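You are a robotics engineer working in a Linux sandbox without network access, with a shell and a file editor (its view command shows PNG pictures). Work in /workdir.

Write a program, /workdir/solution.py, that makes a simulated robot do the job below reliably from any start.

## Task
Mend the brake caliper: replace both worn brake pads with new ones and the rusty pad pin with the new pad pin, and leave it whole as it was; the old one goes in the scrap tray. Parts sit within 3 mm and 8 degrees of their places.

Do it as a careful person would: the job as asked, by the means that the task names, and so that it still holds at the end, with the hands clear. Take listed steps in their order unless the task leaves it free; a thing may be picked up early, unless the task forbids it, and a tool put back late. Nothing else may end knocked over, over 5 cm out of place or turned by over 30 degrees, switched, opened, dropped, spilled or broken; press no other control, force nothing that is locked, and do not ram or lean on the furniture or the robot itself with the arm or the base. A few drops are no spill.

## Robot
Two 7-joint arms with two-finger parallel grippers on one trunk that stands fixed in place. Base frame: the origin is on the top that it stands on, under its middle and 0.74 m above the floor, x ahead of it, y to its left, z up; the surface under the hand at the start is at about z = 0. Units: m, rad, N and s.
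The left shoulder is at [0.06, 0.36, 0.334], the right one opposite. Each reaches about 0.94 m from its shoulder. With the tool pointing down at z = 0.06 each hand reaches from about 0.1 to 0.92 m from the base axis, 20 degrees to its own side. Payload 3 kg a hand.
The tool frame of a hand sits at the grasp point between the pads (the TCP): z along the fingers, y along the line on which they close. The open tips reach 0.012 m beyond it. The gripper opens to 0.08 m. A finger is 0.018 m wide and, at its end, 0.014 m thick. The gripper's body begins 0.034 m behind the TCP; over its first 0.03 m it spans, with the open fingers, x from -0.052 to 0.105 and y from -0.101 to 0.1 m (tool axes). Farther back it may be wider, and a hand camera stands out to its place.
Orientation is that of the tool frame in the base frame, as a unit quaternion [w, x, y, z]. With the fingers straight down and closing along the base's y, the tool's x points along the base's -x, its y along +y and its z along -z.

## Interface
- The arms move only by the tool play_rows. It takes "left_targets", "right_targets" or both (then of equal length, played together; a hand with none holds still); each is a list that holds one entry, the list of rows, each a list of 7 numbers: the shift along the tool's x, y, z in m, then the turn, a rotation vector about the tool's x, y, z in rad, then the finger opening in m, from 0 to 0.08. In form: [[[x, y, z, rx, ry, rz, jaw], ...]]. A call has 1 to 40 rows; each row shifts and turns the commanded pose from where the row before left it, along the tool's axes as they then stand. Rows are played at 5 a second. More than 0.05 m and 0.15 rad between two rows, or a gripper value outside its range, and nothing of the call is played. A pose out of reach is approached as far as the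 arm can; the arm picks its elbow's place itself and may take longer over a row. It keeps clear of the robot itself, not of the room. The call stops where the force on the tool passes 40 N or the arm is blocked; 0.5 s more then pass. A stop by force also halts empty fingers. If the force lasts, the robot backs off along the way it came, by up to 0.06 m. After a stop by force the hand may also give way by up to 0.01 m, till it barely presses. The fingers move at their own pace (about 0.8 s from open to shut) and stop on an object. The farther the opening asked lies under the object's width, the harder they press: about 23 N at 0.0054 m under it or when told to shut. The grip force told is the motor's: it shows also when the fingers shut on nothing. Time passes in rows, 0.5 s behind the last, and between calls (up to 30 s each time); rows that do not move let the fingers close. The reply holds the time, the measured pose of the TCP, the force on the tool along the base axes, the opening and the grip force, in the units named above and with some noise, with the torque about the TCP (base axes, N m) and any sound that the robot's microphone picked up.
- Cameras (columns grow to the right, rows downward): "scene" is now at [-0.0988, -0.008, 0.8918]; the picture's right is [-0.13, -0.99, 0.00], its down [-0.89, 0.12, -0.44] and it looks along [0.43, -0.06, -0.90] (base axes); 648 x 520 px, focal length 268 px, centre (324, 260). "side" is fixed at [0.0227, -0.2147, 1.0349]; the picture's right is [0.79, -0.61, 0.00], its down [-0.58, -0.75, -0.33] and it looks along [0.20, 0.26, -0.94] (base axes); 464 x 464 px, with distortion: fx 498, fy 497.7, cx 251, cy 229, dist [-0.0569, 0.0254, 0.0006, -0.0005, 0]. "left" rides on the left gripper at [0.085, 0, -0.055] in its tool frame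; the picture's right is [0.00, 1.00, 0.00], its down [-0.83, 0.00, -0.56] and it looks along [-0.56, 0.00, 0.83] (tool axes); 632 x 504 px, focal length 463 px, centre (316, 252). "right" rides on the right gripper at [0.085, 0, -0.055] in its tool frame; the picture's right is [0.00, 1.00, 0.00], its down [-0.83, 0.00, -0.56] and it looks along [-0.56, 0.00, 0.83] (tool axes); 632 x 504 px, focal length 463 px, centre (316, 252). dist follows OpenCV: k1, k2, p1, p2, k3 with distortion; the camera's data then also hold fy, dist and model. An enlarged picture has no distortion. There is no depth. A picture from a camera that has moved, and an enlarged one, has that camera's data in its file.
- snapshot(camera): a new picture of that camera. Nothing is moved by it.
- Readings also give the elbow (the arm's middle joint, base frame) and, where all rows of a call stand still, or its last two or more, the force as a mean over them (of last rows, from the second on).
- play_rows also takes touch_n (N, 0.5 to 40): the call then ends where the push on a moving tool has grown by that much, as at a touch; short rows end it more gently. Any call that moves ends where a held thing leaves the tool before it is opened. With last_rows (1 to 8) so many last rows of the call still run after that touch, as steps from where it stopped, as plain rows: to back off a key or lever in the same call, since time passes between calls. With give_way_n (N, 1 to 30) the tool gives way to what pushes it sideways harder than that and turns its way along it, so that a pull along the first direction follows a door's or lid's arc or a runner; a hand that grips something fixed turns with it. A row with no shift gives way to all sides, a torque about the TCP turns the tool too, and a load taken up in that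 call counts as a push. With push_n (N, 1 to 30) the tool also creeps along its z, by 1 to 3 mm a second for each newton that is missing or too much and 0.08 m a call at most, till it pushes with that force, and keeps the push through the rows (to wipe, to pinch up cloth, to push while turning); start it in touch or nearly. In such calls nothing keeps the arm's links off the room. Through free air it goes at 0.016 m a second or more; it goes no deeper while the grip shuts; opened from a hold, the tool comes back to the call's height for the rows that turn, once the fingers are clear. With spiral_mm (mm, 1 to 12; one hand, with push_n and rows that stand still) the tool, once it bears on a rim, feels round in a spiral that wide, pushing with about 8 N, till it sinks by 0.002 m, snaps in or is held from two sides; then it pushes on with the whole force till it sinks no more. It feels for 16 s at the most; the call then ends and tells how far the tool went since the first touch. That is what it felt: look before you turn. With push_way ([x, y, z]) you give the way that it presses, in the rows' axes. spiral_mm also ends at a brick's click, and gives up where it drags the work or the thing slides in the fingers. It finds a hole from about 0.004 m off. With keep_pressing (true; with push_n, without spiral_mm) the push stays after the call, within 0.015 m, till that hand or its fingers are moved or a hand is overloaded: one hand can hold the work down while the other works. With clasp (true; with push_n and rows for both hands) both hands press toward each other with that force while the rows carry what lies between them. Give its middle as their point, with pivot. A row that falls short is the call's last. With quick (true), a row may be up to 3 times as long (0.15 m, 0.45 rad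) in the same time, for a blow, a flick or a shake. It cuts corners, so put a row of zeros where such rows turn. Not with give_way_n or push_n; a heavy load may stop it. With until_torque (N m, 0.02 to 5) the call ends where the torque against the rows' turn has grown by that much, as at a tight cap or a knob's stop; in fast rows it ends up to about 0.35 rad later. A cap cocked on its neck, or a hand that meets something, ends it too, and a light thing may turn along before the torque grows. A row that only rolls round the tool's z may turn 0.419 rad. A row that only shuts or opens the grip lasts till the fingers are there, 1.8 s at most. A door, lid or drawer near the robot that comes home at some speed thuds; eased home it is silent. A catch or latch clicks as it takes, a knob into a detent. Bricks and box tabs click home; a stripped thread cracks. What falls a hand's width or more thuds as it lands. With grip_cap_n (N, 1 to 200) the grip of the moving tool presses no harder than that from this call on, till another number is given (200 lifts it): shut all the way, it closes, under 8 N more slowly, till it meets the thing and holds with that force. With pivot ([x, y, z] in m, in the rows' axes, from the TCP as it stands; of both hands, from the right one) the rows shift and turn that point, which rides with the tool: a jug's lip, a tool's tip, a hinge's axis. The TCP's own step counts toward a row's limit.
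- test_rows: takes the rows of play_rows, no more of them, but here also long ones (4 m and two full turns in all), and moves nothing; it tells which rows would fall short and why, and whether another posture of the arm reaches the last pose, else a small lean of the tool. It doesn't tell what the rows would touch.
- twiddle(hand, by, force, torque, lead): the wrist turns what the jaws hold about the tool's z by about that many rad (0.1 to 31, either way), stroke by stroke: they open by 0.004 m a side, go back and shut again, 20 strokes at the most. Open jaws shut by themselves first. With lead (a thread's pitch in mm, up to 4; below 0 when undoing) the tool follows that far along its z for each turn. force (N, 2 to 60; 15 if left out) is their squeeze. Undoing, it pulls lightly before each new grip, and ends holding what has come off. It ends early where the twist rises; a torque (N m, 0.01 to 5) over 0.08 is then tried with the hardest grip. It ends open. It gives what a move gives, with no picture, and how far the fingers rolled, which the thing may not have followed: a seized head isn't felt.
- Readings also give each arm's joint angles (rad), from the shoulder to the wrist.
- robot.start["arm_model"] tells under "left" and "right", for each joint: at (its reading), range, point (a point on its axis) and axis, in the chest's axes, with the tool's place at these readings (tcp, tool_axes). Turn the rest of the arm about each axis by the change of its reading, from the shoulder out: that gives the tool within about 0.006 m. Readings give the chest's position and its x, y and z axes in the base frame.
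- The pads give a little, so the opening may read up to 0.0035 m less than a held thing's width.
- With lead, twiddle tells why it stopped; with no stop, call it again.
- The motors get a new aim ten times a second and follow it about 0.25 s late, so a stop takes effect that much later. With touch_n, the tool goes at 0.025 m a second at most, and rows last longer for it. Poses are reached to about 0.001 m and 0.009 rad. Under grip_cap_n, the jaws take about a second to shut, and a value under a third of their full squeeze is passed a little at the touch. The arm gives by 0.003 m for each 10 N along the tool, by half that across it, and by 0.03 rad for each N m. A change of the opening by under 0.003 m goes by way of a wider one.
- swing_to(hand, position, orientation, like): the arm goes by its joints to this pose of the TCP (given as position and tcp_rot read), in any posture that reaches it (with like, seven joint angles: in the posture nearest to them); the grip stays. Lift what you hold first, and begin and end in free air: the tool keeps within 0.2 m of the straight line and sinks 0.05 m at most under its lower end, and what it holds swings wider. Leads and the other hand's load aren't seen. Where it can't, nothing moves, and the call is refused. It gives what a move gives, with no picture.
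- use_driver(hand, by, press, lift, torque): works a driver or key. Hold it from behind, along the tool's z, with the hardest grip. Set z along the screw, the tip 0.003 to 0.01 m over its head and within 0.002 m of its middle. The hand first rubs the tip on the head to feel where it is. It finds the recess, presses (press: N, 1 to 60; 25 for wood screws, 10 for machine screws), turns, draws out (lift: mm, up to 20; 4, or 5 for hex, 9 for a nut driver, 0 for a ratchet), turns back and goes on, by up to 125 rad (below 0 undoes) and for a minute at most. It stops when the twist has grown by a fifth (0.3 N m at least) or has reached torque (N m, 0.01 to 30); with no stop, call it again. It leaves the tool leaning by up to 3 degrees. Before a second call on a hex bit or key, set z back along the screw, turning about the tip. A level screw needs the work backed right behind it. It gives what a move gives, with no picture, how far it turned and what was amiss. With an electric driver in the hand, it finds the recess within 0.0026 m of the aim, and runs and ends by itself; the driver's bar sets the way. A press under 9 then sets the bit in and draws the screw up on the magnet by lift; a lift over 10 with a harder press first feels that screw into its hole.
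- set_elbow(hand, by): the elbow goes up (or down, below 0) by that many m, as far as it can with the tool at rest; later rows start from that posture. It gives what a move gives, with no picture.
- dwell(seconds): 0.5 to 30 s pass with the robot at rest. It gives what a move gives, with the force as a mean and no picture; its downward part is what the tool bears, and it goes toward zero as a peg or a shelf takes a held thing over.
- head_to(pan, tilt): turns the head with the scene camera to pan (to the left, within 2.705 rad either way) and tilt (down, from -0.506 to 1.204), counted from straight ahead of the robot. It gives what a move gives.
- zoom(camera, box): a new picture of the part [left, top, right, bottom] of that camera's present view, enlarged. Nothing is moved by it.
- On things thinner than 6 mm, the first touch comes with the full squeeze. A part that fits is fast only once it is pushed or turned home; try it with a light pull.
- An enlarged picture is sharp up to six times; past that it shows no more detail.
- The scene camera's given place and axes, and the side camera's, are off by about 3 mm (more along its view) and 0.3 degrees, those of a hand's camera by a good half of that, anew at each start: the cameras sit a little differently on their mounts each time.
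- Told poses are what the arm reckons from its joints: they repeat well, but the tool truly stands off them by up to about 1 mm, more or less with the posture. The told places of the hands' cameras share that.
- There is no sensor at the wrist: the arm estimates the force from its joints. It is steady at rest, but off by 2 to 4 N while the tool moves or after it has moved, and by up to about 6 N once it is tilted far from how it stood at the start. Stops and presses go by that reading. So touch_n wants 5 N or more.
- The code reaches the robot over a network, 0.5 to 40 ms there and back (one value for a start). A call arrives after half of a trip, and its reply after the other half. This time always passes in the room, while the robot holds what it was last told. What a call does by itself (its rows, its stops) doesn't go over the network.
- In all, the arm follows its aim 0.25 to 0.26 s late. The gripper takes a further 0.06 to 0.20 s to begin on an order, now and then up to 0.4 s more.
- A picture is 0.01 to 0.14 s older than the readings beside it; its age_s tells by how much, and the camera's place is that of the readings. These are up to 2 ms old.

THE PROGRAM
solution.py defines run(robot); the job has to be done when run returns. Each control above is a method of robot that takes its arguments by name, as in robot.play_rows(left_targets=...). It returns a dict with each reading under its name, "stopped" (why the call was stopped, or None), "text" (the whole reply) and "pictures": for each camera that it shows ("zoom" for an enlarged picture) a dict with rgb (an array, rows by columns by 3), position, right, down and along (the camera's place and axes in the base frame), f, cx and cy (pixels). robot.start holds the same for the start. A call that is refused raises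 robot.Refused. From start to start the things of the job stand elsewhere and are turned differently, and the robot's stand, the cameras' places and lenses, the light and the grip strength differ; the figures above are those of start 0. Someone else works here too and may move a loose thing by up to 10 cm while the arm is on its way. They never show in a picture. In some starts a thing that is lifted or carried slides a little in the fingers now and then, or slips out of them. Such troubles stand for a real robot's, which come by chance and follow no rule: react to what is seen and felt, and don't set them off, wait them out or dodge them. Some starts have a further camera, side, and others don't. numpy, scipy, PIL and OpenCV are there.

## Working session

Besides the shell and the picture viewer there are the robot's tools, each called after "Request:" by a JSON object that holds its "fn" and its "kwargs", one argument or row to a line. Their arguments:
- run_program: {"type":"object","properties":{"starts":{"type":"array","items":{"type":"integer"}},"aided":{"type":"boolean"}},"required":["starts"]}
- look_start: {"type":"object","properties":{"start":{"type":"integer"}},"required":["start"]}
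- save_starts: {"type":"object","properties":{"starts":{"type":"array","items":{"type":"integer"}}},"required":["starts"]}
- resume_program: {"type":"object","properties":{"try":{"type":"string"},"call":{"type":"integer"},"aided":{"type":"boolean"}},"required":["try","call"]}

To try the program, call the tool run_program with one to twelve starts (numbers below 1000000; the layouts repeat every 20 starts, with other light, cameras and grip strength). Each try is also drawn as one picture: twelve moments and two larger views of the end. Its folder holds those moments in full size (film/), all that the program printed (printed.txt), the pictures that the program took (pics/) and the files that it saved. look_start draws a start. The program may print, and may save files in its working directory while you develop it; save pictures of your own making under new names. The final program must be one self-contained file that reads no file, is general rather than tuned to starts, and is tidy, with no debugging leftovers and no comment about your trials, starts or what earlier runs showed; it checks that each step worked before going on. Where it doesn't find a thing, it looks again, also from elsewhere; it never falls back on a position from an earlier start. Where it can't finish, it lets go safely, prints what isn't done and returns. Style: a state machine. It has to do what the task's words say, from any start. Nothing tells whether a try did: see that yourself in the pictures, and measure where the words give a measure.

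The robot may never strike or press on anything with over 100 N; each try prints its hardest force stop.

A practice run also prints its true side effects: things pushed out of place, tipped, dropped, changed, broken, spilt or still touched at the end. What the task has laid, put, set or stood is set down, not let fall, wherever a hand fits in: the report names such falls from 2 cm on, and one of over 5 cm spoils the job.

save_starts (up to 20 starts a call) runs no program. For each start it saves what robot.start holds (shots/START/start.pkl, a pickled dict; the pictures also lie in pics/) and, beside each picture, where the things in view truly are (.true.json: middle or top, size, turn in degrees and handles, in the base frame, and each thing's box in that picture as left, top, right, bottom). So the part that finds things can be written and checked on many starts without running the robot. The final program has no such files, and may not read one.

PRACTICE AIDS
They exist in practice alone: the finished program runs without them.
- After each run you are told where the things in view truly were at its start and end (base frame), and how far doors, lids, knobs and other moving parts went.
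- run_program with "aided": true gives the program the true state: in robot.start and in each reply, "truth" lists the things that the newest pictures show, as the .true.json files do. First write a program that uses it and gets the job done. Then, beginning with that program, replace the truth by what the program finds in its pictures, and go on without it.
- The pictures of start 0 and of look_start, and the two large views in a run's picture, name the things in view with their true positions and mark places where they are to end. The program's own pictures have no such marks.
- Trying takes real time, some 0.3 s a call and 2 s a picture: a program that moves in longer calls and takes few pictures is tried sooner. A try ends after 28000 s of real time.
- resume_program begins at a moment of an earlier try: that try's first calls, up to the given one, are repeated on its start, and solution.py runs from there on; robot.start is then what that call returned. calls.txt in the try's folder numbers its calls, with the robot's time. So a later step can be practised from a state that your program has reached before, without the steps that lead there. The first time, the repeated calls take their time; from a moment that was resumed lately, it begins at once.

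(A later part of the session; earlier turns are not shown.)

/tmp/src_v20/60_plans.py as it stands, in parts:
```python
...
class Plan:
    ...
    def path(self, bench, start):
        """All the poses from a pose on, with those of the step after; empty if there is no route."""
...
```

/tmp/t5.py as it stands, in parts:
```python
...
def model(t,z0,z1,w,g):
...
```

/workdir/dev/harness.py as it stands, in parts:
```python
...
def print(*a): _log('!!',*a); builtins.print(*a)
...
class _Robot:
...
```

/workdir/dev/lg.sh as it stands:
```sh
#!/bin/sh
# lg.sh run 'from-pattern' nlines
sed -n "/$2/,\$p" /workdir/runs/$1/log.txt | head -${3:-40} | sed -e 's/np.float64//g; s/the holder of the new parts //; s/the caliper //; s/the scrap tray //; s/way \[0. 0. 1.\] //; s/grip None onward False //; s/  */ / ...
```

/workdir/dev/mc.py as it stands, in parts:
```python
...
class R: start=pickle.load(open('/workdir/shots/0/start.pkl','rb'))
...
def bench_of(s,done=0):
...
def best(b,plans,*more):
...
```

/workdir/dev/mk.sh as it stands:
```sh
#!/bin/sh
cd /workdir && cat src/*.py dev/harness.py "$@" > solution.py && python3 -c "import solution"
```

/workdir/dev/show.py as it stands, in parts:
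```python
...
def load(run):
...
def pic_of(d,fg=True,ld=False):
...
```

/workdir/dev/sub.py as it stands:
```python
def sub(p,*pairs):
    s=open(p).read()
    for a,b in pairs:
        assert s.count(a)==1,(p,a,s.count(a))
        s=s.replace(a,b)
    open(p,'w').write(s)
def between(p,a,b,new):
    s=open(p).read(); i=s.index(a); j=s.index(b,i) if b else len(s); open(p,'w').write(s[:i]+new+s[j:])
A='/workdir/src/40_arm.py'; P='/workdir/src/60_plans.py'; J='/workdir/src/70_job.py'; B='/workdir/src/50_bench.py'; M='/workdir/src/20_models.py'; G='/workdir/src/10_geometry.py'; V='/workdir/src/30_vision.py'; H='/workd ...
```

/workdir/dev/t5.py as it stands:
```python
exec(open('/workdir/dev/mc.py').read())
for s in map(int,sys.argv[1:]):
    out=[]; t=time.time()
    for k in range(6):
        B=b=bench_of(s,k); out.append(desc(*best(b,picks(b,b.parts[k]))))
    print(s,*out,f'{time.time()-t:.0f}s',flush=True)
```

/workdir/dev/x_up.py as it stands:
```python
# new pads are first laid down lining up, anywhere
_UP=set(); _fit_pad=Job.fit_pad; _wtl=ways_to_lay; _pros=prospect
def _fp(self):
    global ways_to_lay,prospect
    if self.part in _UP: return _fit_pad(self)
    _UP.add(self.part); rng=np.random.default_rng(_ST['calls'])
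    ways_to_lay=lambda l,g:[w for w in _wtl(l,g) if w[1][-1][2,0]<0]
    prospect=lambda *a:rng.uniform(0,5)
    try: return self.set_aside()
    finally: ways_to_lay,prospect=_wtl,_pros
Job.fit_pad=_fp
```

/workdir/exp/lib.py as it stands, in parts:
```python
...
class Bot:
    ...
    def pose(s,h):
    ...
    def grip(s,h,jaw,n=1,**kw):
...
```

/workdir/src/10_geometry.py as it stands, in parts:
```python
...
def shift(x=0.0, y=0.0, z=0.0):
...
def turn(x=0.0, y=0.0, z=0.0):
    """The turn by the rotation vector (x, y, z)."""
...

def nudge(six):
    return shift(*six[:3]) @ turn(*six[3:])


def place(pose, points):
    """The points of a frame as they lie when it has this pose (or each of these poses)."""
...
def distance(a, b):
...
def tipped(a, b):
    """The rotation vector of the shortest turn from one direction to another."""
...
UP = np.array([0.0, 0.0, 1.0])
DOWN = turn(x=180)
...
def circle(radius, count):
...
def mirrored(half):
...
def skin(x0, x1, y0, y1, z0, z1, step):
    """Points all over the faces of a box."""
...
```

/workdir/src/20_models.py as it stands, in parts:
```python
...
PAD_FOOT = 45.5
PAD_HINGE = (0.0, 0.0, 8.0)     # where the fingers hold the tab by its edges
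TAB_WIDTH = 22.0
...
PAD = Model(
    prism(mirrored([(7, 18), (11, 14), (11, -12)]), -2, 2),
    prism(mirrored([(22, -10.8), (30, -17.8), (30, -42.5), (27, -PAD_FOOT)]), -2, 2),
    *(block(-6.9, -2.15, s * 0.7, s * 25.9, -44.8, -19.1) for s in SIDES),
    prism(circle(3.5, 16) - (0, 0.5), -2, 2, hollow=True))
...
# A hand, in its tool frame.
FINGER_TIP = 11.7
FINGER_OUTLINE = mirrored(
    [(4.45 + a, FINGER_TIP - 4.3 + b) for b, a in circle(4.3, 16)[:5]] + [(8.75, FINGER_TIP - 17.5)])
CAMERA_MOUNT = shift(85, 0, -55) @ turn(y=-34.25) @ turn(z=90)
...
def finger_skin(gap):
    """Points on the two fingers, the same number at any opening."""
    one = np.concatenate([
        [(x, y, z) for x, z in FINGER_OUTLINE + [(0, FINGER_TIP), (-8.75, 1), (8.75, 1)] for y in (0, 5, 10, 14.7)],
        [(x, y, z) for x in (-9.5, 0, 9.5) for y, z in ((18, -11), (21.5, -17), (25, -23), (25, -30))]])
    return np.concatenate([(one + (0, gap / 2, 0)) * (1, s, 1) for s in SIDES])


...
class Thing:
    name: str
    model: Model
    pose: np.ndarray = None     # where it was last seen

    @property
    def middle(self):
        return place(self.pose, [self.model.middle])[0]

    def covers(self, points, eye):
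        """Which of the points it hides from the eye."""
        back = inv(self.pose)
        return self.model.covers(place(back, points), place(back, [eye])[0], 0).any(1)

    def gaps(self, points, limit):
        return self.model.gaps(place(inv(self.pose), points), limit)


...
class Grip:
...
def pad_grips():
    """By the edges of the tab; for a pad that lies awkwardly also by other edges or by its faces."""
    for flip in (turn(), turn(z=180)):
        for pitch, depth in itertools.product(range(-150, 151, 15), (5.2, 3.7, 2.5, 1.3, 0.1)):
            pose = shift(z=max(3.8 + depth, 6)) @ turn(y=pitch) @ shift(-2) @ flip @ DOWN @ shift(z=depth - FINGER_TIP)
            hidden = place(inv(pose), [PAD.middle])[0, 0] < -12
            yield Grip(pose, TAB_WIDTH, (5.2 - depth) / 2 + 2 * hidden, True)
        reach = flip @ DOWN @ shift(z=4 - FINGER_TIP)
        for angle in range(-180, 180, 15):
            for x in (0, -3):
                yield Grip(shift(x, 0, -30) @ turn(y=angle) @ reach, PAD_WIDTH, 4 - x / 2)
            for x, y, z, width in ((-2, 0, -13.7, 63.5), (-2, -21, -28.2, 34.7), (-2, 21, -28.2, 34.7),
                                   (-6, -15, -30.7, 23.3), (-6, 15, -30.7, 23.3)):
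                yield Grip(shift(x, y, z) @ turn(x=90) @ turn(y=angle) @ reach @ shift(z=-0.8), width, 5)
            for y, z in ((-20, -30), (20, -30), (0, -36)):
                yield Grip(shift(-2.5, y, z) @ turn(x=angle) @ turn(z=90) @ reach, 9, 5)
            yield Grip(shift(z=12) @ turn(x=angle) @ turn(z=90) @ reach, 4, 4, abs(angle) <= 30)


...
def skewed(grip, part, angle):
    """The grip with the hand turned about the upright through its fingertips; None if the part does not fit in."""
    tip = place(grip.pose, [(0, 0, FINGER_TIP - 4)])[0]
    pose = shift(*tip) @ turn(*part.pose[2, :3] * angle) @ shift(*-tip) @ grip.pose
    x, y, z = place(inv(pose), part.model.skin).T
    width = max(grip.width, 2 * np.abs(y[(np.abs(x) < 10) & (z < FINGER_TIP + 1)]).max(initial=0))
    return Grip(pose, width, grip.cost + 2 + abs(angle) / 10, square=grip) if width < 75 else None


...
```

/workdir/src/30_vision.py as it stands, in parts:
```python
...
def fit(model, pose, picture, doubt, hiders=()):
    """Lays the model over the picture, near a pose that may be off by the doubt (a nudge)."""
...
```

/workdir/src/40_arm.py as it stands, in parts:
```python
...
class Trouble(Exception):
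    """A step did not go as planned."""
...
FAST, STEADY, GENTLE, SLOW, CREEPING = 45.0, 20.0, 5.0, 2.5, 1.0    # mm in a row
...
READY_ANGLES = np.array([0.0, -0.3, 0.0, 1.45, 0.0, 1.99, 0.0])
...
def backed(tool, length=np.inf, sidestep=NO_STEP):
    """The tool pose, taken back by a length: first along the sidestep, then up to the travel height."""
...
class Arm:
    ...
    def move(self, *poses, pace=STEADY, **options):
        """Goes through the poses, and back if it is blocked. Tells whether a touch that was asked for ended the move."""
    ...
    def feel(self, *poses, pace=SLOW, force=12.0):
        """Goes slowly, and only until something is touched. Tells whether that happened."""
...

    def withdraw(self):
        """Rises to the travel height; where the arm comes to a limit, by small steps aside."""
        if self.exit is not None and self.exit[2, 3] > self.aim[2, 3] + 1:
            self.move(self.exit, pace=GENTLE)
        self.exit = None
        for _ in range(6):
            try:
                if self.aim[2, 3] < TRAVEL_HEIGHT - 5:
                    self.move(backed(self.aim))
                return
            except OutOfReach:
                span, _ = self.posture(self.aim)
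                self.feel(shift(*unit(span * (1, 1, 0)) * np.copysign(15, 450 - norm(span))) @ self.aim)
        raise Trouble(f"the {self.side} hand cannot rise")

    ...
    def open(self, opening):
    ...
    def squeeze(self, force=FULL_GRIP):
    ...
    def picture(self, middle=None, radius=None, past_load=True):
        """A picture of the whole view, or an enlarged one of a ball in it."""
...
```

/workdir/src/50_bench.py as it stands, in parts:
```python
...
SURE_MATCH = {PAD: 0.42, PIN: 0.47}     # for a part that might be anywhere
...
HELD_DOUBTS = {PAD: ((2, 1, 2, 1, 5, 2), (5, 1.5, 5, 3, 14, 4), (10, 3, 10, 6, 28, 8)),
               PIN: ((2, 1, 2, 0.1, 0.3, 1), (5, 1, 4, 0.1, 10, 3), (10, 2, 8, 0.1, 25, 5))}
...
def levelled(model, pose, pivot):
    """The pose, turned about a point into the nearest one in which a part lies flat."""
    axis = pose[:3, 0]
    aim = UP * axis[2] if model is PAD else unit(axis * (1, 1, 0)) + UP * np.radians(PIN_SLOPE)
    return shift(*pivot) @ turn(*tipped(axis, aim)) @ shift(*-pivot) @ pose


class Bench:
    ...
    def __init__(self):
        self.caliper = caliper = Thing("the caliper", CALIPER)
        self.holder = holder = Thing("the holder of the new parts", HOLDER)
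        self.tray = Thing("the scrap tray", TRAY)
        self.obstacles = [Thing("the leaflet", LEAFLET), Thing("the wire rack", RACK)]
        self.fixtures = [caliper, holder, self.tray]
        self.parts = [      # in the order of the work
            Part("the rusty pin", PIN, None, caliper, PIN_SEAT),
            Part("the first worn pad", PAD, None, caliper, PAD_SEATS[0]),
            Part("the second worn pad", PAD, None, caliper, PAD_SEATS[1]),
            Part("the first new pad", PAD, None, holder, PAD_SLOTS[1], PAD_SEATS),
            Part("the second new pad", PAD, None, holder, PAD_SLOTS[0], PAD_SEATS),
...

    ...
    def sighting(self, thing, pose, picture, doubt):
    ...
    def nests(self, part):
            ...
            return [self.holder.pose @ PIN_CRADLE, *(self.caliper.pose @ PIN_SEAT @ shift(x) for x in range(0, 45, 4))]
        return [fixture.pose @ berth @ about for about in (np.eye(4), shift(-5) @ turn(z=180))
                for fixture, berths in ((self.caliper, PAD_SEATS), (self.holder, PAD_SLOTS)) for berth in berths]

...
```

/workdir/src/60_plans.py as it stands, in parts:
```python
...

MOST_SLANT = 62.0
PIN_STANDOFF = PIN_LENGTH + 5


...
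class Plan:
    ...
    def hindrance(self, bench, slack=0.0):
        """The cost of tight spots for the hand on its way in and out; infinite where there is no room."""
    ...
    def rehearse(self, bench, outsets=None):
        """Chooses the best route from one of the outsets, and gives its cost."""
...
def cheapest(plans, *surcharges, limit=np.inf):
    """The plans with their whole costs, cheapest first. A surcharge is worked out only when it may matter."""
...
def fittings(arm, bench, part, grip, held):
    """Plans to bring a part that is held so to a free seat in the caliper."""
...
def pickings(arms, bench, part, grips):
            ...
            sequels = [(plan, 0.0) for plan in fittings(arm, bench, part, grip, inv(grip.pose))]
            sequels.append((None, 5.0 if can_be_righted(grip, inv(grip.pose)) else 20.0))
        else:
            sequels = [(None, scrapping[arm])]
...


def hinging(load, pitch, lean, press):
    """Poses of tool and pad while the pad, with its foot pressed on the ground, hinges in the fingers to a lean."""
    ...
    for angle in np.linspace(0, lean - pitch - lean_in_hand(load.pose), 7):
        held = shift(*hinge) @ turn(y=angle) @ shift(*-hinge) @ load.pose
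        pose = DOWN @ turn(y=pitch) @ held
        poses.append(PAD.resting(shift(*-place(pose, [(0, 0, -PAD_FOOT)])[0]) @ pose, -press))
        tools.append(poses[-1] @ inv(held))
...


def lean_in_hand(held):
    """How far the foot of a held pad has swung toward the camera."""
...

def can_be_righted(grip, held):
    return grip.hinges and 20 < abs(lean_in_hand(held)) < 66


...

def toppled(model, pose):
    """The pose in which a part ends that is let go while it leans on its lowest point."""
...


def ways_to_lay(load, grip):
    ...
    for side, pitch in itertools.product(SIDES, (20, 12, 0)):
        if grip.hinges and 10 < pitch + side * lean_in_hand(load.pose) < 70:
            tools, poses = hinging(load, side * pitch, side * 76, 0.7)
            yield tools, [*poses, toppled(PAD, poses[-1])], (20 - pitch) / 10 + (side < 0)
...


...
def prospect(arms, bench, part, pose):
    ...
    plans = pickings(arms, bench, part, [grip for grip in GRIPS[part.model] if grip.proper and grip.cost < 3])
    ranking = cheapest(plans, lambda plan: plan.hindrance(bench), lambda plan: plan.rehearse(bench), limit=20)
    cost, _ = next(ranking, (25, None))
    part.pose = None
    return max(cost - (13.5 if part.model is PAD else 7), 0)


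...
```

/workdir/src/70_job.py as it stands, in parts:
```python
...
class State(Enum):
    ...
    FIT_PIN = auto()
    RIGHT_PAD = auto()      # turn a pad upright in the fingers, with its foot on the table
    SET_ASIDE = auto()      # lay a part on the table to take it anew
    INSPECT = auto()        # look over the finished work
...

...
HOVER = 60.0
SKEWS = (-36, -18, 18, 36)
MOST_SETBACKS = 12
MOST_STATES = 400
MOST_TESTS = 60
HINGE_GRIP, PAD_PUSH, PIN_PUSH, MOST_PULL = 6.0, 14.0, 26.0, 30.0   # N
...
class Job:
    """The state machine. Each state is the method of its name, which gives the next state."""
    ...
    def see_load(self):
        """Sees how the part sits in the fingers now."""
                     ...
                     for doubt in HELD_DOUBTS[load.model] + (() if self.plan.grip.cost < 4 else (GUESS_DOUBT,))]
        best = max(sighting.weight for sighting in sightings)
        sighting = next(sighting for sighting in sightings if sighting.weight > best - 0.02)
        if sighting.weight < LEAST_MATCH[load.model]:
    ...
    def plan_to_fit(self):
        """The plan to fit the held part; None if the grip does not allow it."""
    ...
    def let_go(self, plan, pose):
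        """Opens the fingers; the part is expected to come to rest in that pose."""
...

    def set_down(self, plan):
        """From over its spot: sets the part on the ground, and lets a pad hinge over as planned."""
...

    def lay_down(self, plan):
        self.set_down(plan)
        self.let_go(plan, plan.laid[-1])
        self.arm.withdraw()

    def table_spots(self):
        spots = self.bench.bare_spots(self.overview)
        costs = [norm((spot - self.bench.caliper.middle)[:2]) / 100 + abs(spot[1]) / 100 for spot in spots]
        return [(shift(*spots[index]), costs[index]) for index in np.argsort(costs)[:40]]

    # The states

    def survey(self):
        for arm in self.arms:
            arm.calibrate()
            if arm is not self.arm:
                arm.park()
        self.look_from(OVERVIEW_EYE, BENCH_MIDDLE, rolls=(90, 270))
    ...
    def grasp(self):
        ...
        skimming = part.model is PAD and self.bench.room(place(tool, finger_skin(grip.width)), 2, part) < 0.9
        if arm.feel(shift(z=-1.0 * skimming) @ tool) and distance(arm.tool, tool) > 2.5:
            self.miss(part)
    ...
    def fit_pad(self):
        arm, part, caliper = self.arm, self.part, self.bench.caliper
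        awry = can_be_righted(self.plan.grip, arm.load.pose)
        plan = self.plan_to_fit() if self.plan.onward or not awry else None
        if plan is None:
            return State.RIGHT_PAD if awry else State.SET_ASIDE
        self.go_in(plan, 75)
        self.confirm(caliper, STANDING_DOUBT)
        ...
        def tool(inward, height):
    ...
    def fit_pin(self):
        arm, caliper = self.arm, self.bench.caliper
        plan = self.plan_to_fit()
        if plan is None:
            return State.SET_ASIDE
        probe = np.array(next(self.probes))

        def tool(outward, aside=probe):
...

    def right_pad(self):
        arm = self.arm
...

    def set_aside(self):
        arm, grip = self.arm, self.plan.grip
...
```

```bash
cd /workdir; for r in 15 16; do dev/lg.sh 032_start$r 'SET_ASIDE' 100 180 | grep -v "hunt_fixture\|hunt_part\|plan .* 3[0-9][0-9]\.[0-9 ]\] .*step 0 tests\|30.0}\|\] DRAW_OUT\|\] GRASP\|\] SEARCH" | sed 's/the first new pad//' | sed '/not seen clearly/q'; done
```

```text
[191s call 151] SET_ASIDE 
 plan left cost 6.0+0.0 at [299.8 -229.6 22. ] head 90 slant 12 roll 27 strain 0.0 route 0.3 step 0 tests 1 cpu 2.8
 see_load [-1.7 -0.1 -15.4 -0.5 -0.6 -179.7] PAD True w 0.63 m 0.63 v 1.00 pic [40] d [0. 0. -0. 0. -0. -0.2] at [300.1 -187.5 79.4]
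 l 203.1 {'touch_n': 12.0} p [299.4 -188.8 61.2] F [0.4 -2.4 0. ] gap 21.6 36.1 []
 l 203.8 {'grip_cap_n': 6.0} p [299.4 -188.8 60.9] F [1. -1.4 -0.7] gap 21.8 8.0 []
 l 208.1 G p [299.3 -229.1 22.3] F [0.2 -1.6 1. ] gap 33.8 0.1 []
 find_part  true [[299, -208, 5], [215, -101, 44]] PAD True w 0.70 m 0.70 v 1.00 pic [53] d [-5.6 1.6 0.4 0.1 0.9 -2.2] at [297.6 -222.9 -3.6] cpu 4.2
[238s call 191] APPROACH 
 plan left cost 10.4+4.0 at [299.6 -233.2 13. ] head 90 slant 30 roll 28 strain 1.5 route 0.3 step 0 grip (22.0, (2.5500000000000003), True) onward False tests 1 cpu 1.5
 confirm  PAD True w 0.78 m 0.78 v 1.00 pic [54] d [-0. -0.3 -0.9 0.1 2.2 -0.3] at [299.3 -222.2 2. ]
 l 250.6 {'touch_n': 12.0} p [299.4 -232.4 15.1] F [-1.2 1. 9.3] gap 34.3 0.6 []
 l 251.7 G p [299.7 -233.1 14.9] F [-0.4 -1.8 7.8] gap 21.1 36.1 []
 l 252.4 G p [299.7 -233.1 14.9] F [-0.4 -1.7 7.8] gap 21.1 36.0 []
 see_load [2.8 0.1 -16.6 91. 0.1 -154.7] PAD True w 0.71 m 0.71 v 0.96 pic [55] d [0.1 0.3 -0.1 -0.5 1.1 0.6] at [299.8 -222.1 286.4]
[258s call 204] FIT_PAD 
[258s call 204] RIGHT_PAD 
 plan left cost 12.9+0.0 at [291.6 -270.1 53.4] head -0 slant 36 roll -85 strain 0.6 route 0.3 step 0 tests 1 cpu 4.1
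 see_load [2.5 0. -16.9 90.2 0.2 -155.2] PAD True w 0.67 m 0.67 v 0.96 pic [56] d [0.4 0. 0.1 -0. -0.6 -0.5] at [229.4 -270.4 75.4]
 l 274.6 {'touch_n': 12.0} p [238.1 -270.6 58. ] F [1.8 -2.6 5.5] gap 21.1 36.3 []
 l 275.8 {'grip_cap_n': 6.0} p [238.1 -270.7 57.7] F [0.3 -1.8 5.8] gap 21.8 8.1 []
 l 280.0 G p [292.2 -270.2 54.2] F [1.3 -0.6 4.5] gap 21.4 34.1 []
 see_load [-4.2 0.1 -20.7 0. 0.5 -179.6] PAD False w 0.30 m 0.30 v 0.98 pic [57] d [-1.2 0.1 0.3 0.2 15.2 -0.4] at [277.6 -269.9 283.9]
[286s call 219] FIT_PAD 
 plan left cost 0.0+0.0 at [233.4 4.5 202.6] head 75 slant 0 roll 4 strain 3.7 route 0.3 step 0 tests 1 cpu 0.3
 confirm CALIPER True w 0.37 m 0.37 v 0.98 pic [58] d [-1. 0. 0.3 -0. -0. -0.1] at [235.1 10.6 182.1]
 see_load [-4.2 0.1 -20.7 0. 0.5 -179.6] PAD False w 0.26 m 0.26 v 0.97 pic [59] d [-6.6 0. 6.5 0.6 14.1 -0.2] at [233.6 6.8 264.1]
!! FIT_PAD, : it is not seen clearly in the fingers
[173s call 146] SET_ASIDE 
 plan right cost 9.4+0.0 at [439.9 -317.3 21.8] head -120 slant 20 roll 74 strain 0.0 route 0.3 step 0 tests 1 cpu 6.0
 see_load [1.8 -0. -15.3 0.3 -0. 0.4] PAD True w 0.67 m 0.68 v 0.96 pic [40] d [-0.4 0. -0.3 0.1 -0.2 -0.1] at [458.2 -285.7 77.8]
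 r 189.2 {'touch_n': 12.0} p [455.8 -289.3 58.8] F [-0.2 -0.1 2.2] gap 21.5 42.9 []
 r 190.4 {'grip_cap_n': 6.0} p [455.8 -289.3 58.8] F [0.7 0.5 1.9] gap 22.0 6.3 []
 r 194.7 G p [439.3 -318.3 22.4] F [0.8 0.3 1.3] gap 33.9 0.0 []
 find_part  true [[451, -299, 5], [378, -168, 44]] PAD True w 0.58 m 0.58 v 1.00 pic [53] d [1.5 -0.1 -0.4 0. -0. 0.5] at [443.1 -310.7 0.5] cpu 4.0
[221s call 186] APPROACH 
 plan right cost 23.6+0.0 at [439.1 -317.1 13.7] head 60 slant 15 roll -117 strain 0.0 route 0.3 step 0 grip (22.0, (2.5500000000000003), True) onward False tests 1 cpu 0.3
 confirm  PAD True w 0.72 m 0.72 v 1.00 pic [54] d [-0.1 0.6 -1.1 0.3 1.1 -0.5] at [443.7 -310.3 2.1]
 r 235.5 {'touch_n': 12.0} p [440.2 -316.3 13.9] F [1.6 1. 3.7] gap 34.2 0.1 []
 r 236.6 G p [440.2 -316.3 13.9] F [1.7 1. 1.4] gap 21.2 43.0 []
 see_load [3.8 0. -13.2 -109.9 -0.2 142.1] PAD True w 0.64 m 0.64 v 0.95 pic [55] d [-0.3 -0.1 -0.3 -0.3 0.5 -0.5] at [443.2 -309.7 288.3]
[243s call 199] FIT_PAD 
 no plan; tests 0
[243s call 199] SET_ASIDE 
 plan right cost 7.0+0.0 at [449.9 -320.7 14.1] head 90 slant 15 roll -103 strain 0.0 route 0.3 step 0 tests 1 cpu 8.3
 see_load [3.8 -0. -13.2 -109.8 -0.2 142.3] PAD True w 0.66 m 0.66 v 0.95 pic [56] d [-0. 0. -0. -0.1 -0.1 0.1] at [450.6 -313.5 37.2]
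 r 261.4 {'touch_n': 12.0} p [451. -320.2 15.2] F [0.2 -0.3 0.8] gap 21.2 43.0 []
 r 262.5 G p [451.1 -320.3 15.1] F [0.4 0.5 -1.1] gap 34.2 0.0 []
 find_part  true [[451, -300, 5], [378, -168, 44]] PAD True w 0.65 m 0.65 v 1.00 pic [69] d [1.4 -0.6 0.4 0.2 -0.5 0.6] at [450.6 -313.2 0.5] cpu 4.2
[302s call 239] APPROACH 
 plan right cost 23.5+0.0 at [450.2 -320.5 13.5] head 90 slant 15 roll -102 strain 0.0 route 0.3 step 0 grip (22.0, (2.5500000000000003), True) onward False tests 1 cpu 0.3
 confirm  PAD True w 0.71 m 0.71 v 1.00 pic [70] d [-0.2 0.9 -0.1 -0.1 0.9 -0.1] at [451.1 -313.4 1.9]
 r 314.7 {'touch_n': 12.0} p [451.3 -319.6 14.4] F [0.6 -0.8 0.2] gap 34.5 0.1 ['stopped in row 12 (right hand): the force on the tool passed its limit at 40 N (the readings are fr
!! GRASP, : the right arm was stopped: stopped in row 12 (right hand): the force on the tool passed its limit at 40 N (the readings are from after the stop); the c
[318s call 247] APPROACH 
 plan right cost 9.6+0.4 at [451.1 -323.5 13.2] head 90 slant 30 roll -83 strain 0.0 route 0.3 step 0 grip (22.0, (2.5500000000000003), True) onward False tests 1 cpu 0.3
 confirm  PAD True w 0.73 m 0.73 v 1.00 pic [71] d [0.3 -0. -0.1 0.2 2.2 -0.5] at [451.1 -313.3 1.9]
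 r 331.1 {'touch_n': 12.0} p [451.8 -323.6 14.9] F [-0.1 0.4 1.5] gap 33.9 0.4 ['TOUCH']
 r 332.0 G p [450.7 -323.3 15. ] F [0.3 0.1 1.6] gap 20.9 43.4 []
 see_load [2.1 -0.1 -16.6 -90.8 0.3 154.9] PAD True w 0.71 m 0.72 v 0.95 pic [72] d [0.3 -0.2 -0.2 0.4 0.8 -0.3] at [451.3 -313. 286.5]
[339s call 261] FIT_PAD 
[339s call 261] RIGHT_PAD 
 plan right cost 13.9+0.0 at [390.2 -352.2 52.9] head -90 slant 36 roll 103 strain 0.0 route 0.3 step 0 tests 1 cpu 3.6
 see_load [1.8 -0.1 -16.6 -89.7 0.6 156. ] PAD True w 0.64 m 0.65 v 0.95 pic [73] d [0.2 -0. 0.2 -0.1 -1. 0.7] at [390.5 -289.8 75.7]
 r 357.2 {'touch_n': 12.0} p [389.7 -298.7 57.5] F [1.3 -0.3 1.2] gap 20.9 43.3 ['TOUCH']
 r 358.4 {'grip_cap_n': 6.0} p [389.8 -298.8 57.6] F [1.5 -0.6 1. ] gap 21.7 7.4 []
 r 362.5 G p [390.3 -352. 53.2] F [-1.1 0.4 0.5] gap 21.2 40.5 []
 see_load [-4.9 -0.1 -20.7 -0. 0.6 179.7] PAD False w 0.29 m 0.29 v 0.99 pic [74] d [0.5 -0.5 -0.8 -1.6 15.7 -1. ] at [390.5 -333.7 285.5]
[369s call 276] FIT_PAD 
 plan right cost 0.0+0.0 at [285.5 -36.4 202. ] head -105 slant 0 roll -25 strain 0.0 route 0.3 step 0 tests 1
 confirm CALIPER True w 0.37 m 0.38 v 0.97 pic [75] d [-0.2 0.3 0.3 -0. -0. -0.1] at [284.6 -40.7 181.6]
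 see_load [-4.9 -0.1 -20.7 -0. 0.6 179.7] PAD False w 0.26 m 0.26 v 0.97 pic [76] d [-2.2 -0.3 1.5 -1.9 12.4 -1.1] at [288. -33.7 257. ]
!! FIT_PAD, : it is not seen clearly in the fingers
```

```bash
cd /workdir && python3 dev/show.py 032_start15 56 57 && cp dev/out.png /tmp/a.png && python3 dev/show.py 032_start16 73r 74r && python3 -c "
import cv2,numpy as np
im=np.vstack([cv2.imread('/tmp/a.png'),cv2.imread('/workdir/dev/out.png')]);cv2.imwrite('/workdir/dev/out.png',cv2.resize(im,None,fx=.75,fy=.75,interpolation=cv2.INTER_AREA))"
cat > /tmp/t9.py <<'E'
exec(open('/workdir/dev/mc.py').read())
for run,i in (('032_start15',57),('032_start16',74)):
    P,F=load(run); d=P[i]; p=pic_of(d); held=d['load'][1]; R=[]
    for a in range(-90,91,10):
        h=shift(0,0,8)@turn(y=a)@shift(0,0,-8)@held
        R.append(fit(PAD,d['tool']@h,p,HELD_DOUBTS[PAD][2]))
    s=max(R,key=lambda s:s.weight); h=inv(d['tool'])@s.pose; h0=P[i-1]['load'][1]
    print(s.weight,lean_in_hand(h),h[:3,3],'before',lean_in_hand(h0),h0[:3,3],place(h0,[PAD_HINGE]),place(h,[PAD_HINGE]))
    D=h@inv(h0); print('pivot',np.linalg.solve((np.eye(3)-D[:3,:3])[::2,::2],D[:3:2,3]))
E
python3 /tmp/t9.py
```

```text
0.6360339528721125 67.26360691065979 [ 3.69 -0.04 14.68] before 60.93942691329071 [ 2.83 -0.05 16.62] [[-4.16 -0.01 12.73]] [[-3.68 -0.04 11.59]]
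pivot [-14.23   7.87]
0.6149588063034067 68.77065180278971 [ 2.59  0.05 15.09] before 60.76317971371938 [ 2.09  0.12 16.57] [[-4.89  0.06 12.66]] [[-4.87  0.04 12.19]]
pivot [-8.24 12.28]
```

View /workdir/dev/out.png

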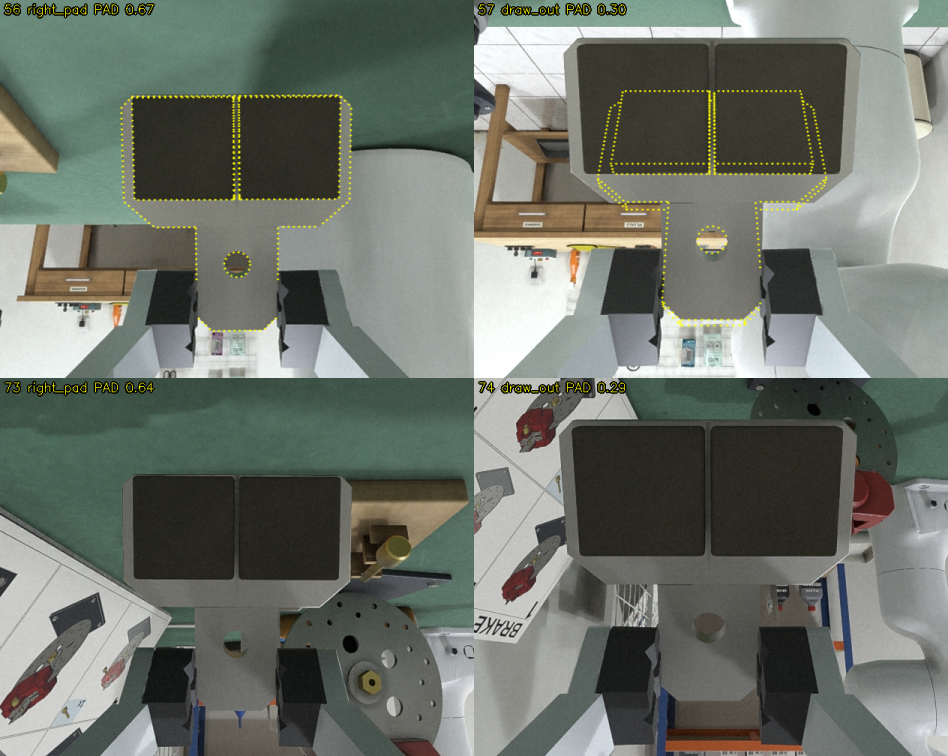

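```bash
cd /workdir && grep -n " 27[0-9]\.\| 280\." runs/032_start15/calls.txt | cut -c1-140; cat > dev/x_exp.py <<'E'
def run(robot):
    job=_ST['job']=Job(_Robot(robot)); arm=job.arm=job.arms[1]
    arm.mount=np.array(_MOUNT); arm.opening=0.0
    arm.load=Thing('pad',PAD,np.array(_HELD))
    def F(): return np.array(arm.readings['left_contact_force'])
    def see(label):
        p=arm.picture(place(arm.tool,[arm.load.middle])[0],70,past_load=False)
        R=[fit(PAD,arm.tool@shift(0,0,8)@turn(y=a)@shift(0,0,-8)@arm.load.pose,p,HELD_DOUBTS[PAD][2]) for a in (-60,-40,-20,0,10)]
        s=max(R,key=lambda s:s.weight); arm.load.pose=inv(arm.tool)@s.pose
        print(label,f'w {s.weight:.2f} lean {lean_in_hand(arm.load.pose):.0f} hinge',place(arm.load.pose,[PAD_HINGE])[0],'foot',place(s.pose,[(0,0,-PAD_FOOT)])[0],'tool',arm.tool[:3,3],'F',F(),arm.readings['left_grasp_force'])
    try: _experiment(arm,see)
    except Exception: print(traceback.format_exc())
E
python3 - <<'E' >> dev/x_exp.py
import pickle,numpy as np
P,F=pickle.load(open('/workdir/runs/032_start15/log.pkl','rb')); d=P[56]
print('_MOUNT=',(np.linalg.inv(d['tool'])@d['pose']).tolist()); print('_HELD=',d['load'][1].tolist())
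E
cat > /tmp/e1.py <<'E'
def _experiment(arm,see):
    see('start'); arm.move(shift(z=-1)@arm.aim); arm.squeeze(6); see('soft')
    way=(-arm.aim[2,:3]).tolist()
    for k in range(7):
        arm.move(shift(8)@arm.tool,pace=1.5,push_n=5,push_way=way); arm.aim=arm.tool; see(k)
    print(arm.readings['text'][:300])
E
dev/mk.sh dev/x_exp.py /tmp/e1.py
```

```text
208:208 270.5 s play_rows
209:209 271.2 s play_rows
210:210 271.2 s zoom
211:211 274.6 s play_rows
212:212 275.8 s play_rows
213:213 278.7 s play_rows
214:214 280.0 s play_rows
215:215 280.7 s play_rows
```

Request:
{"fn": "resume_program", "kwargs": {
  "try": "032_start15",
  "call": 211
}}

```text
start 15: the program ran to its end; ended at 290 s after 20 calls; force stops 0; side effects: brake pad is still touched; picture: runs/033_start15/film.png
truly, at the start (base frame, m): new brake pad middle [0.209, -0.15, 0.044], turned -97.0 degrees; new brake pad middle [0.215, -0.101, 0.044], turned -97.0 degrees; new pad pin middle [0.15, -0.119, 0.027], turned 33.0 degrees; worn brake pad middle [0.233, 0.003, 0.168], turned -105.0 degrees; worn brake pad middle [0.237, 0.017, 0.168], turned 75.0 degrees; rusty pad pin middle [0.233, 0.004, 0.181], turned -105.0 degrees; scrap tray top [0.207, 0.195, 0.004], turned -58.0 degrees; brake leaflet middle [0.516, 0.008, 0.133], turned -91.0 degrees
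truly, at the end (base frame, m): new brake pad middle [0.299, -0.27, 0.028], turned -179.0 degrees; new brake pad middle [0.215, -0.101, 0.044], turned -97.0 degrees; new pad pin middle [0.15, -0.119, 0.027], turned 15.0 degrees; worn brake pad middle [0.251, 0.193, 0.009], turned 30.0 degrees; worn brake pad middle [0.174, 0.175, 0.009], turned 16.0 degrees; rusty pad pin middle [0.187, 0.227, 0.009], turned 75.0 degrees; scrap tray top [0.207, 0.195, 0.004], turned -58.0 degrees; pad holder middle [0.187, -0.123, 0.014], turned -97.0 degrees; brake leaflet middle [0.516, 0.008, 0.133], turned -91.0 degrees
start w 0.69 lean 60 hinge [-4.5  0.1 13. ] foot [ 249.3 -270.7    1.5] tool [ 238.1 -270.6   58. ] F [ 1.8 -2.6  5.5] 35.8
soft w 0.67 lean 62 hinge [-4.4  0.  12.7] foot [ 250.1 -271.     1.6] tool [ 237.5 -270.9   57.3] F [-0.5 -2.2  7.4] 7.7
0 w 0.68 lean 62 hinge [-4.4  0.  12.6] foot [ 258.8 -271.2    1.3] tool [ 245.8 -271.2   56.9] F [ 0.4 -1.1  5.1] 8.2
1 w 0.67 lean 63 hinge [-4.3  0.  12.6] foot [ 267.9 -271.3    1.4] tool [ 254.4 -271.3   56.7] F [ 0.2 -1.2  5.4] 7.7
2 w 0.70 lean 63 hinge [-4.3  0.  12.5] foot [ 276.1 -270.9    1.4] tool [ 262.3 -270.9   56.5] F [ 0.9 -1.4  3.7] 8.5
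3 w 0.70 lean 64 hinge [-4.3  0.  12.4] foot [ 284.5 -270.9    1.6] tool [ 270.2 -270.9   56.4] F [-0.2  0.3  3.2] 7.8
4 w 0.68 lean 67 hinge [-4.2  0.  12.3] foot [ 295.7 -270.6    1.4] tool [ 278.8 -270.7   54.8] F [ 1.7 -0.7  2. ] 7.9
5 w 0.64 lean 69 hinge [-4.2  0.  12.1] foot [ 305.5 -270.7    1.3] tool [ 287.  -270.9   53.6] F [ 1.3 -1.5  3.6] 7.9
6 w 0.65 lean 72 hinge [-4.5  0.1 12.3] foot [ 316.  -270.4    1.7] tool [ 295.2 -270.8   52.2] F [ 0.7 -1.1  0.7] 7.4
t: 289.7
left_position: [0.2952, -0.2708, 0.0522]
left_tcp_rot: [0.0, 0.952, 0.0, -0.307]
left_contact_force: [0.7, -1.1, 0.7]
left_torque: [-0.13, 0.03, 0.0]
left_finger_gap: 0.0218
left_grasp_force: 7.4
left_joint angles: [0.485, 1.185, 0.845, 1.374, -0.262, 1.148, -1.95]
left_elbow: [0.3079, 0.15
```

```bash
cd /workdir && cat > /tmp/t10.py <<'E'
exec(open('/workdir/dev/mc.py').read())
for s in range(20):
    out=[]
    for lean in (45,50,55):
        o=[]
        for flip in (0,180):
            B=b=bench_of(s,4); part=b.parts[4]; part.pose=None
            g=min((Grip(shift(z=9)@turn(y=p)@shift(-2)@turn(z=flip)@DOWN@shift(z=0-FINGER_TIP),22,0,True) for p in (lean,-lean)),key=lambda g:-lean_in_hand(inv(g.pose)))
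            o.append('/'.join(f'{best(b,list(fittings(a,b,part,g,inv(g.pose))))[0]:4.1f}' for a in arms))
        out.append(' '.join(o))
    print(f'{s:2}',b.caliper.pose[:2,3].round(),' | '.join(out),flush=True)
E
python3 /tmp/t10.py
```

```text
 0 [235. -40.]  5.5/ 5.4 11.6/ 7.1 |  5.8/ 5.8  inf/ 7.2 |  6.1/ 6.4 12.8/ 7.8
 1 [285. -90.]  5.9/ 4.3 13.4/ 9.1 |  6.2/ 4.6  inf/ 8.8 |  6.5/ 5.0  inf/11.2
 2 [285.  10.]  5.7/ 5.7  8.9/11.2 |  6.0/ 6.1  inf/10.5 |  6.3/ 6.5  inf/10.6
 3 [235.  60.]  5.3/13.1  8.9/ 9.0 |  5.6/16.6  inf/ 8.3 |  6.0/16.9  inf/ 8.2
 4 [285. -40.]  5.8/ 4.3 11.1/10.1 |  6.1/ 4.6  inf/ 9.6 |  6.4/ 5.1  inf/ 9.8
 5 [235.  10.]  5.4/ 7.9 11.9/ 8.2 |  5.7/ 8.9  inf/ 7.5 |  6.1/10.0  inf/ 7.8
 6 [285. -90.]  5.9/ 4.3 13.4/ 9.1 |  6.2/ 4.6  inf/ 8.8 |  6.5/ 5.0  inf/11.2
 7 [285. -90.]  5.9/ 4.3 13.4/ 9.1 |  6.2/ 4.6  inf/ 8.8 |  6.5/ 5.0  inf/11.2
 8 [285.  60.]  5.6/ 7.9  5.3/11.4 |  5.9/ 8.6  inf/11.4 |  6.3/ 9.2  inf/11.3
 9 [285.  60.]  5.6/ 7.9  5.3/11.4 |  5.9/ 8.6  inf/11.4 |  6.3/ 9.2  inf/11.3
10 [285. -40.]  5.8/ 4.3 11.1/10.1 |  6.1/ 4.6  inf/ 9.6 |  6.4/ 5.1  inf/ 9.8
11 [285.  60.]  5.6/ 7.9  5.3/11.4 |  5.9/ 8.6  inf/11.4 |  6.3/ 9.2  inf/11.3
12 [285.  60.]  5.6/ 7.9  5.3/11.4 |  5.9/ 8.6  inf/11.4 |  6.3/ 9.2  inf/11.3
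13 [285. -40.]  5.8/ 4.3 11.1/10.1 |  6.1/ 4.6  inf/ 9.6 |  6.4/ 5.1  inf/ 9.8
14 [235. 110.]  5.7/ inf  5.1/ 9.5 |  7.7/ inf  inf/ 8.7 |  7.6/ inf  inf/ 8.6
15 [235.  10.]  5.4/ 7.9 11.9/ 8.2 |  5.7/ 8.9  inf/ 7.5 |  6.1/10.0  inf/ 7.8
16 [285. -40.]  5.8/ 4.3 11.1/10.1 |  6.1/ 4.6  inf/ 9.6 |  6.4/ 5.1  inf/ 9.8
17 [235.  10.]  5.4/ 7.9 11.9/ 8.2 |  5.7/ 8.9  inf/ 7.5 |  6.1/10.0  inf/ 7.8
18 [235.  10.]  5.4/ 7.9 11.9/ 8.2 |  5.7/ 8.9  inf/ 7.5 |  6.1/10.0  inf/ 7.8
19 [285.  60.]  5.6/ 7.9  5.3/11.4 |  5.9/ 8.6  inf/11.4 |  6.3/ 9.2  inf/11.3
```

```bash
cd /workdir && python3 - <<'E'
import sys; sys.path.insert(0,'dev')
from sub import *
between(M,'        for pitch, depth in itertools.product(range(-150','        reach = flip','''        tabs = [(shift(z=3.8 + depth) @ turn(y=pitch) @ shift(-2, 0, -depth), (5.2 - depth) / 2)
                for pitch in range(-150, 151, 15) for depth in (5.2, 3.7, 2.5)]
        # Only a corner of each finger gets at the tab of a pad that lies flat.
        tabs += [(shift(-side * depth, 0, 9) @ turn(y=side * pitch) @ shift(side * FINGER_HALF_WIDTH), 2.5 - depth / 4)
                 for side in SIDES for pitch in (45, 52, 60, 75, 90) for depth in (5.8, 1.5)]
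        for tip, cost in tabs:
            pose = tip @ flip @ DOWN @ shift(z=-FINGER_TIP)
            hidden = place(inv(pose), [PAD.middle])[0, 0] < -12
            yield Grip(pose, TAB_WIDTH, cost + 2 * hidden, True)
''')
sub(M,('''FINGER_TIP = 11.7
FINGER_OUTLINE = mirrored(
    [(4.45 + a, FINGER_TIP - 4.3 + b) for b, a in circle(4.3, 16)[:5]] + [(8.75, FINGER_TIP - 17.5)])''',
'''FINGER_TIP, FINGER_HALF_WIDTH = 11.7, 8.75
FINGER_OUTLINE = mirrored([*circle(4.3, 16)[4::-1] + (FINGER_HALF_WIDTH - 4.3, FINGER_TIP - 4.3),
                           (FINGER_HALF_WIDTH, FINGER_TIP - 17.5)])'''),
('''        [(x, y, z) for x, z in FINGER_OUTLINE + [(0, FINGER_TIP), (-8.75, 1), (8.75, 1)] for y in (0, 5, 10, 14.7)],
''','''        skin(-FINGER_HALF_WIDTH, FINGER_HALF_WIDTH, 0, 14.7, FINGER_TIP - 17.5, FINGER_TIP, 5),
'''),
('''
    @property
    def hinges(self):
        """Whether a pad can be turned up and down in this grip."""
        return self.proper and self.width == TAB_WIDTH
''',''))
sub(P,('''            sequels.append((None, 5.0 if can_be_righted(grip, inv(grip.pose)) else 20.0))
''','''            sequels.append((None, REGRIP_COST))
'''),('MOST_SLANT = 62.0\n','MOST_SLANT = 62.0\nREGRIP_COST = 30.0\n'),
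('if grip.hinges and 10','if grip.proper and grip.width == TAB_WIDTH and 10'),('side * 76, 0.7)','side * 76)'),
('def hinging(load, pitch, lean, press):','def hinging(load, pitch, lean):'),('@ pose, -press))','@ pose, -0.7))'),
('''    ranking = cheapest(plans, lambda plan: plan.hindrance(bench), lambda plan: plan.rehearse(bench), limit=20)
    cost, _ = next(ranking, (25, None))
''','''    ranking = cheapest(plans, lambda plan: plan.hindrance(bench),
                       lambda plan: plan.rehearse(bench, [(plan.arm.ready, READY_ANGLES, 0.0)]), limit=REGRIP_COST)
    cost, _ = next(ranking, (REGRIP_COST + 5, None))
'''),('(13.5 if part.model is PAD else 7)','(17 if part.model is PAD else 7)'))
between(P,'def can_be_righted(','def toppled(','')
between(J,'    def right_pad(','    def set_aside(','')
sub(J,('''    RIGHT_PAD = auto()      # turn a pad upright in the fingers, with its foot on the table
''',''),
('''        arm, part, caliper = self.arm, self.part, self.bench.caliper
        awry = can_be_righted(self.plan.grip, arm.load.pose)
        plan = self.plan_to_fit() if self.plan.onward or not awry else None
        if plan is None:
            return State.RIGHT_PAD if awry else State.SET_ASIDE
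''','''        arm, caliper = self.arm, self.bench.caliper
        plan = self.plan_to_fit()
        if plan is None:
            return State.SET_ASIDE
'''),
('if arm.feel(shift(z=-1.0 * skimming) @ tool) and','if arm.ease_down(shift(z=-0.8 * skimming) @ tool) and'),
('''        best = max(sighting.weight for sighting in sightings)
''','''        if max(sighting.weight for sighting in sightings) < SURE_MATCH[load.model]:
            swung = (shift(*PAD_HINGE) @ turn(y=angle) @ inv(shift(*PAD_HINGE)) @ load.pose for angle in SWINGS)
            sightings += [fit(load.model, arm.tool @ pose, picture, HELD_DOUBTS[load.model][-1]) for pose in swung]
        best = max(sighting.weight for sighting in sightings)
'''),('SKEWS = (-36, -18, 18, 36)\n','SKEWS = (-36, -18, 18, 36)\nSWINGS = (-90, -60, -30, 30, 60, 90)\n'))
between(J,'    def set_down(','    def table_spots(','''    def lay_down(self, plan):
        """From over its spot: sets the part on the ground, lets a pad hinge over until it lies, and lets go."""
        arm = self.arm
        arm.move(backed(plan.tools[0], 35))
        self.see_load()
        planned, actual = place(np.array([plan.laid[0], plan.tools[0] @ arm.load.pose]), arm.load.model.corners)
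        if abs(planned[:, 2].min() - actual[:, 2].min()) > 2.5:
            raise Trouble("it has slid in the fingers")
        if arm.ease_down(plan.tools[0]) and distance(arm.tool, plan.tools[0]) > 15:
            raise Trouble("something is in the way where it was to lie")
        if len(plan.tools) > 1:
            arm.squeeze(HINGE_GRIP)
            arm.move(*plan.tools[1:], pace=GENTLE)
        self.let_go(plan, plan.laid[-1])
        arm.withdraw()

''')
sub(J,('swung = (shift(*PAD_HINGE) @ turn(y=angle) @ inv(shift(*PAD_HINGE)) @ load.pose for angle in SWINGS)','swung = (about(FINGER_TIP * UP, turn(y=angle)) @ load.pose for angle in SWINGS)'))
sub(G,('''def nudge(six):''','''def about(point, rotation):
    """The turn, made about a point."""
    return shift(*point) @ rotation @ shift(*np.negative(point))


def nudge(six):'''))
sub(M,('shift(*tip) @ turn(*part.pose[2, :3] * angle) @ shift(*-tip) @ grip.pose','about(tip, turn(*part.pose[2, :3] * angle)) @ grip.pose'))
sub(B,('shift(*pivot) @ turn(*tipped(axis, aim)) @ shift(*-pivot) @ pose','about(pivot, turn(*tipped(axis, aim))) @ pose'),
('[fixture.pose @ berth @ about for about in (np.eye(4)','[fixture.pose @ berth @ way for way in (np.eye(4)'))
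sub(P,('shift(*hinge) @ turn(y=angle) @ shift(*-hinge) @ load.pose','about(hinge, turn(y=angle)) @ load.pose'))
sub(A,('''    def withdraw(self):''','''    def ease_down(self, pose):
        """Feels its way down to a pose, slowest at the end. Tells whether something was touched."""
        return self.feel(shift(z=4) @ pose) or self.feel(pose, pace=CREEPING)

    def withdraw(self):'''))
E
dev/mk.sh dev/x_up.py; python3 dev/t5.py 0 1 11 14 &  timeout 500 python3 dev/aside.py 031_start14 031_start17 031_start18; wait
```

```text
0 l5.5/s0w12/k0.0 r2.3/s0w22/k0.0 r1.6/s0w22/k0.0 l1.7/s0w22+/k0.1 l2.4/s0w22+/k0.6 l11.3/s15w12+/k1.1 14s
1 l2.1/s0w12/k0.0 l1.3/s0w22/k0.0 l1.3/s0w22/k0.0 l1.9/s0w22+/k0.0 l14.2/s0w4+/k4.5 l11.1/s15w12+/k3.1 12s
11 r2.9/s15w12/k0.0 r1.3/s0w22/k0.0 r1.3/s0w22/k0.0 l5.6/s0w4+/k0.0 r6.9/s0w22+/k0.0 l40.6/s30w63/k0.1 14s
031_start14 40 NOLAY | 4@[302. -61.] 15s l11.5/s30w22+/k0.0 | 4@[362.  -2.] 7s l7.7/s11w12+/k2.4
14 r2.5/s15w12/k0.0 r1.3/s0w22/k0.0 r1.3/s0w22/k0.0 l7.4/s15w22+/k0.2 r3.9/s0w22+/k0.0 l39.1/s15w63/k1.6 15s
031_start17 40 NOLAY | 5@[332. -92.] 11s l14.0/s30w22+/k0.0 | 5@[ 332. -122.] 6s r5.1/s4w12+/k0.0
031_start18 12 NOLAY | 15@[ 362. -332.] 82s r13.6/s30w22+/k0.0 | 7@[332. 208.] 2s r5.4/s4w12+/k1.1
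```

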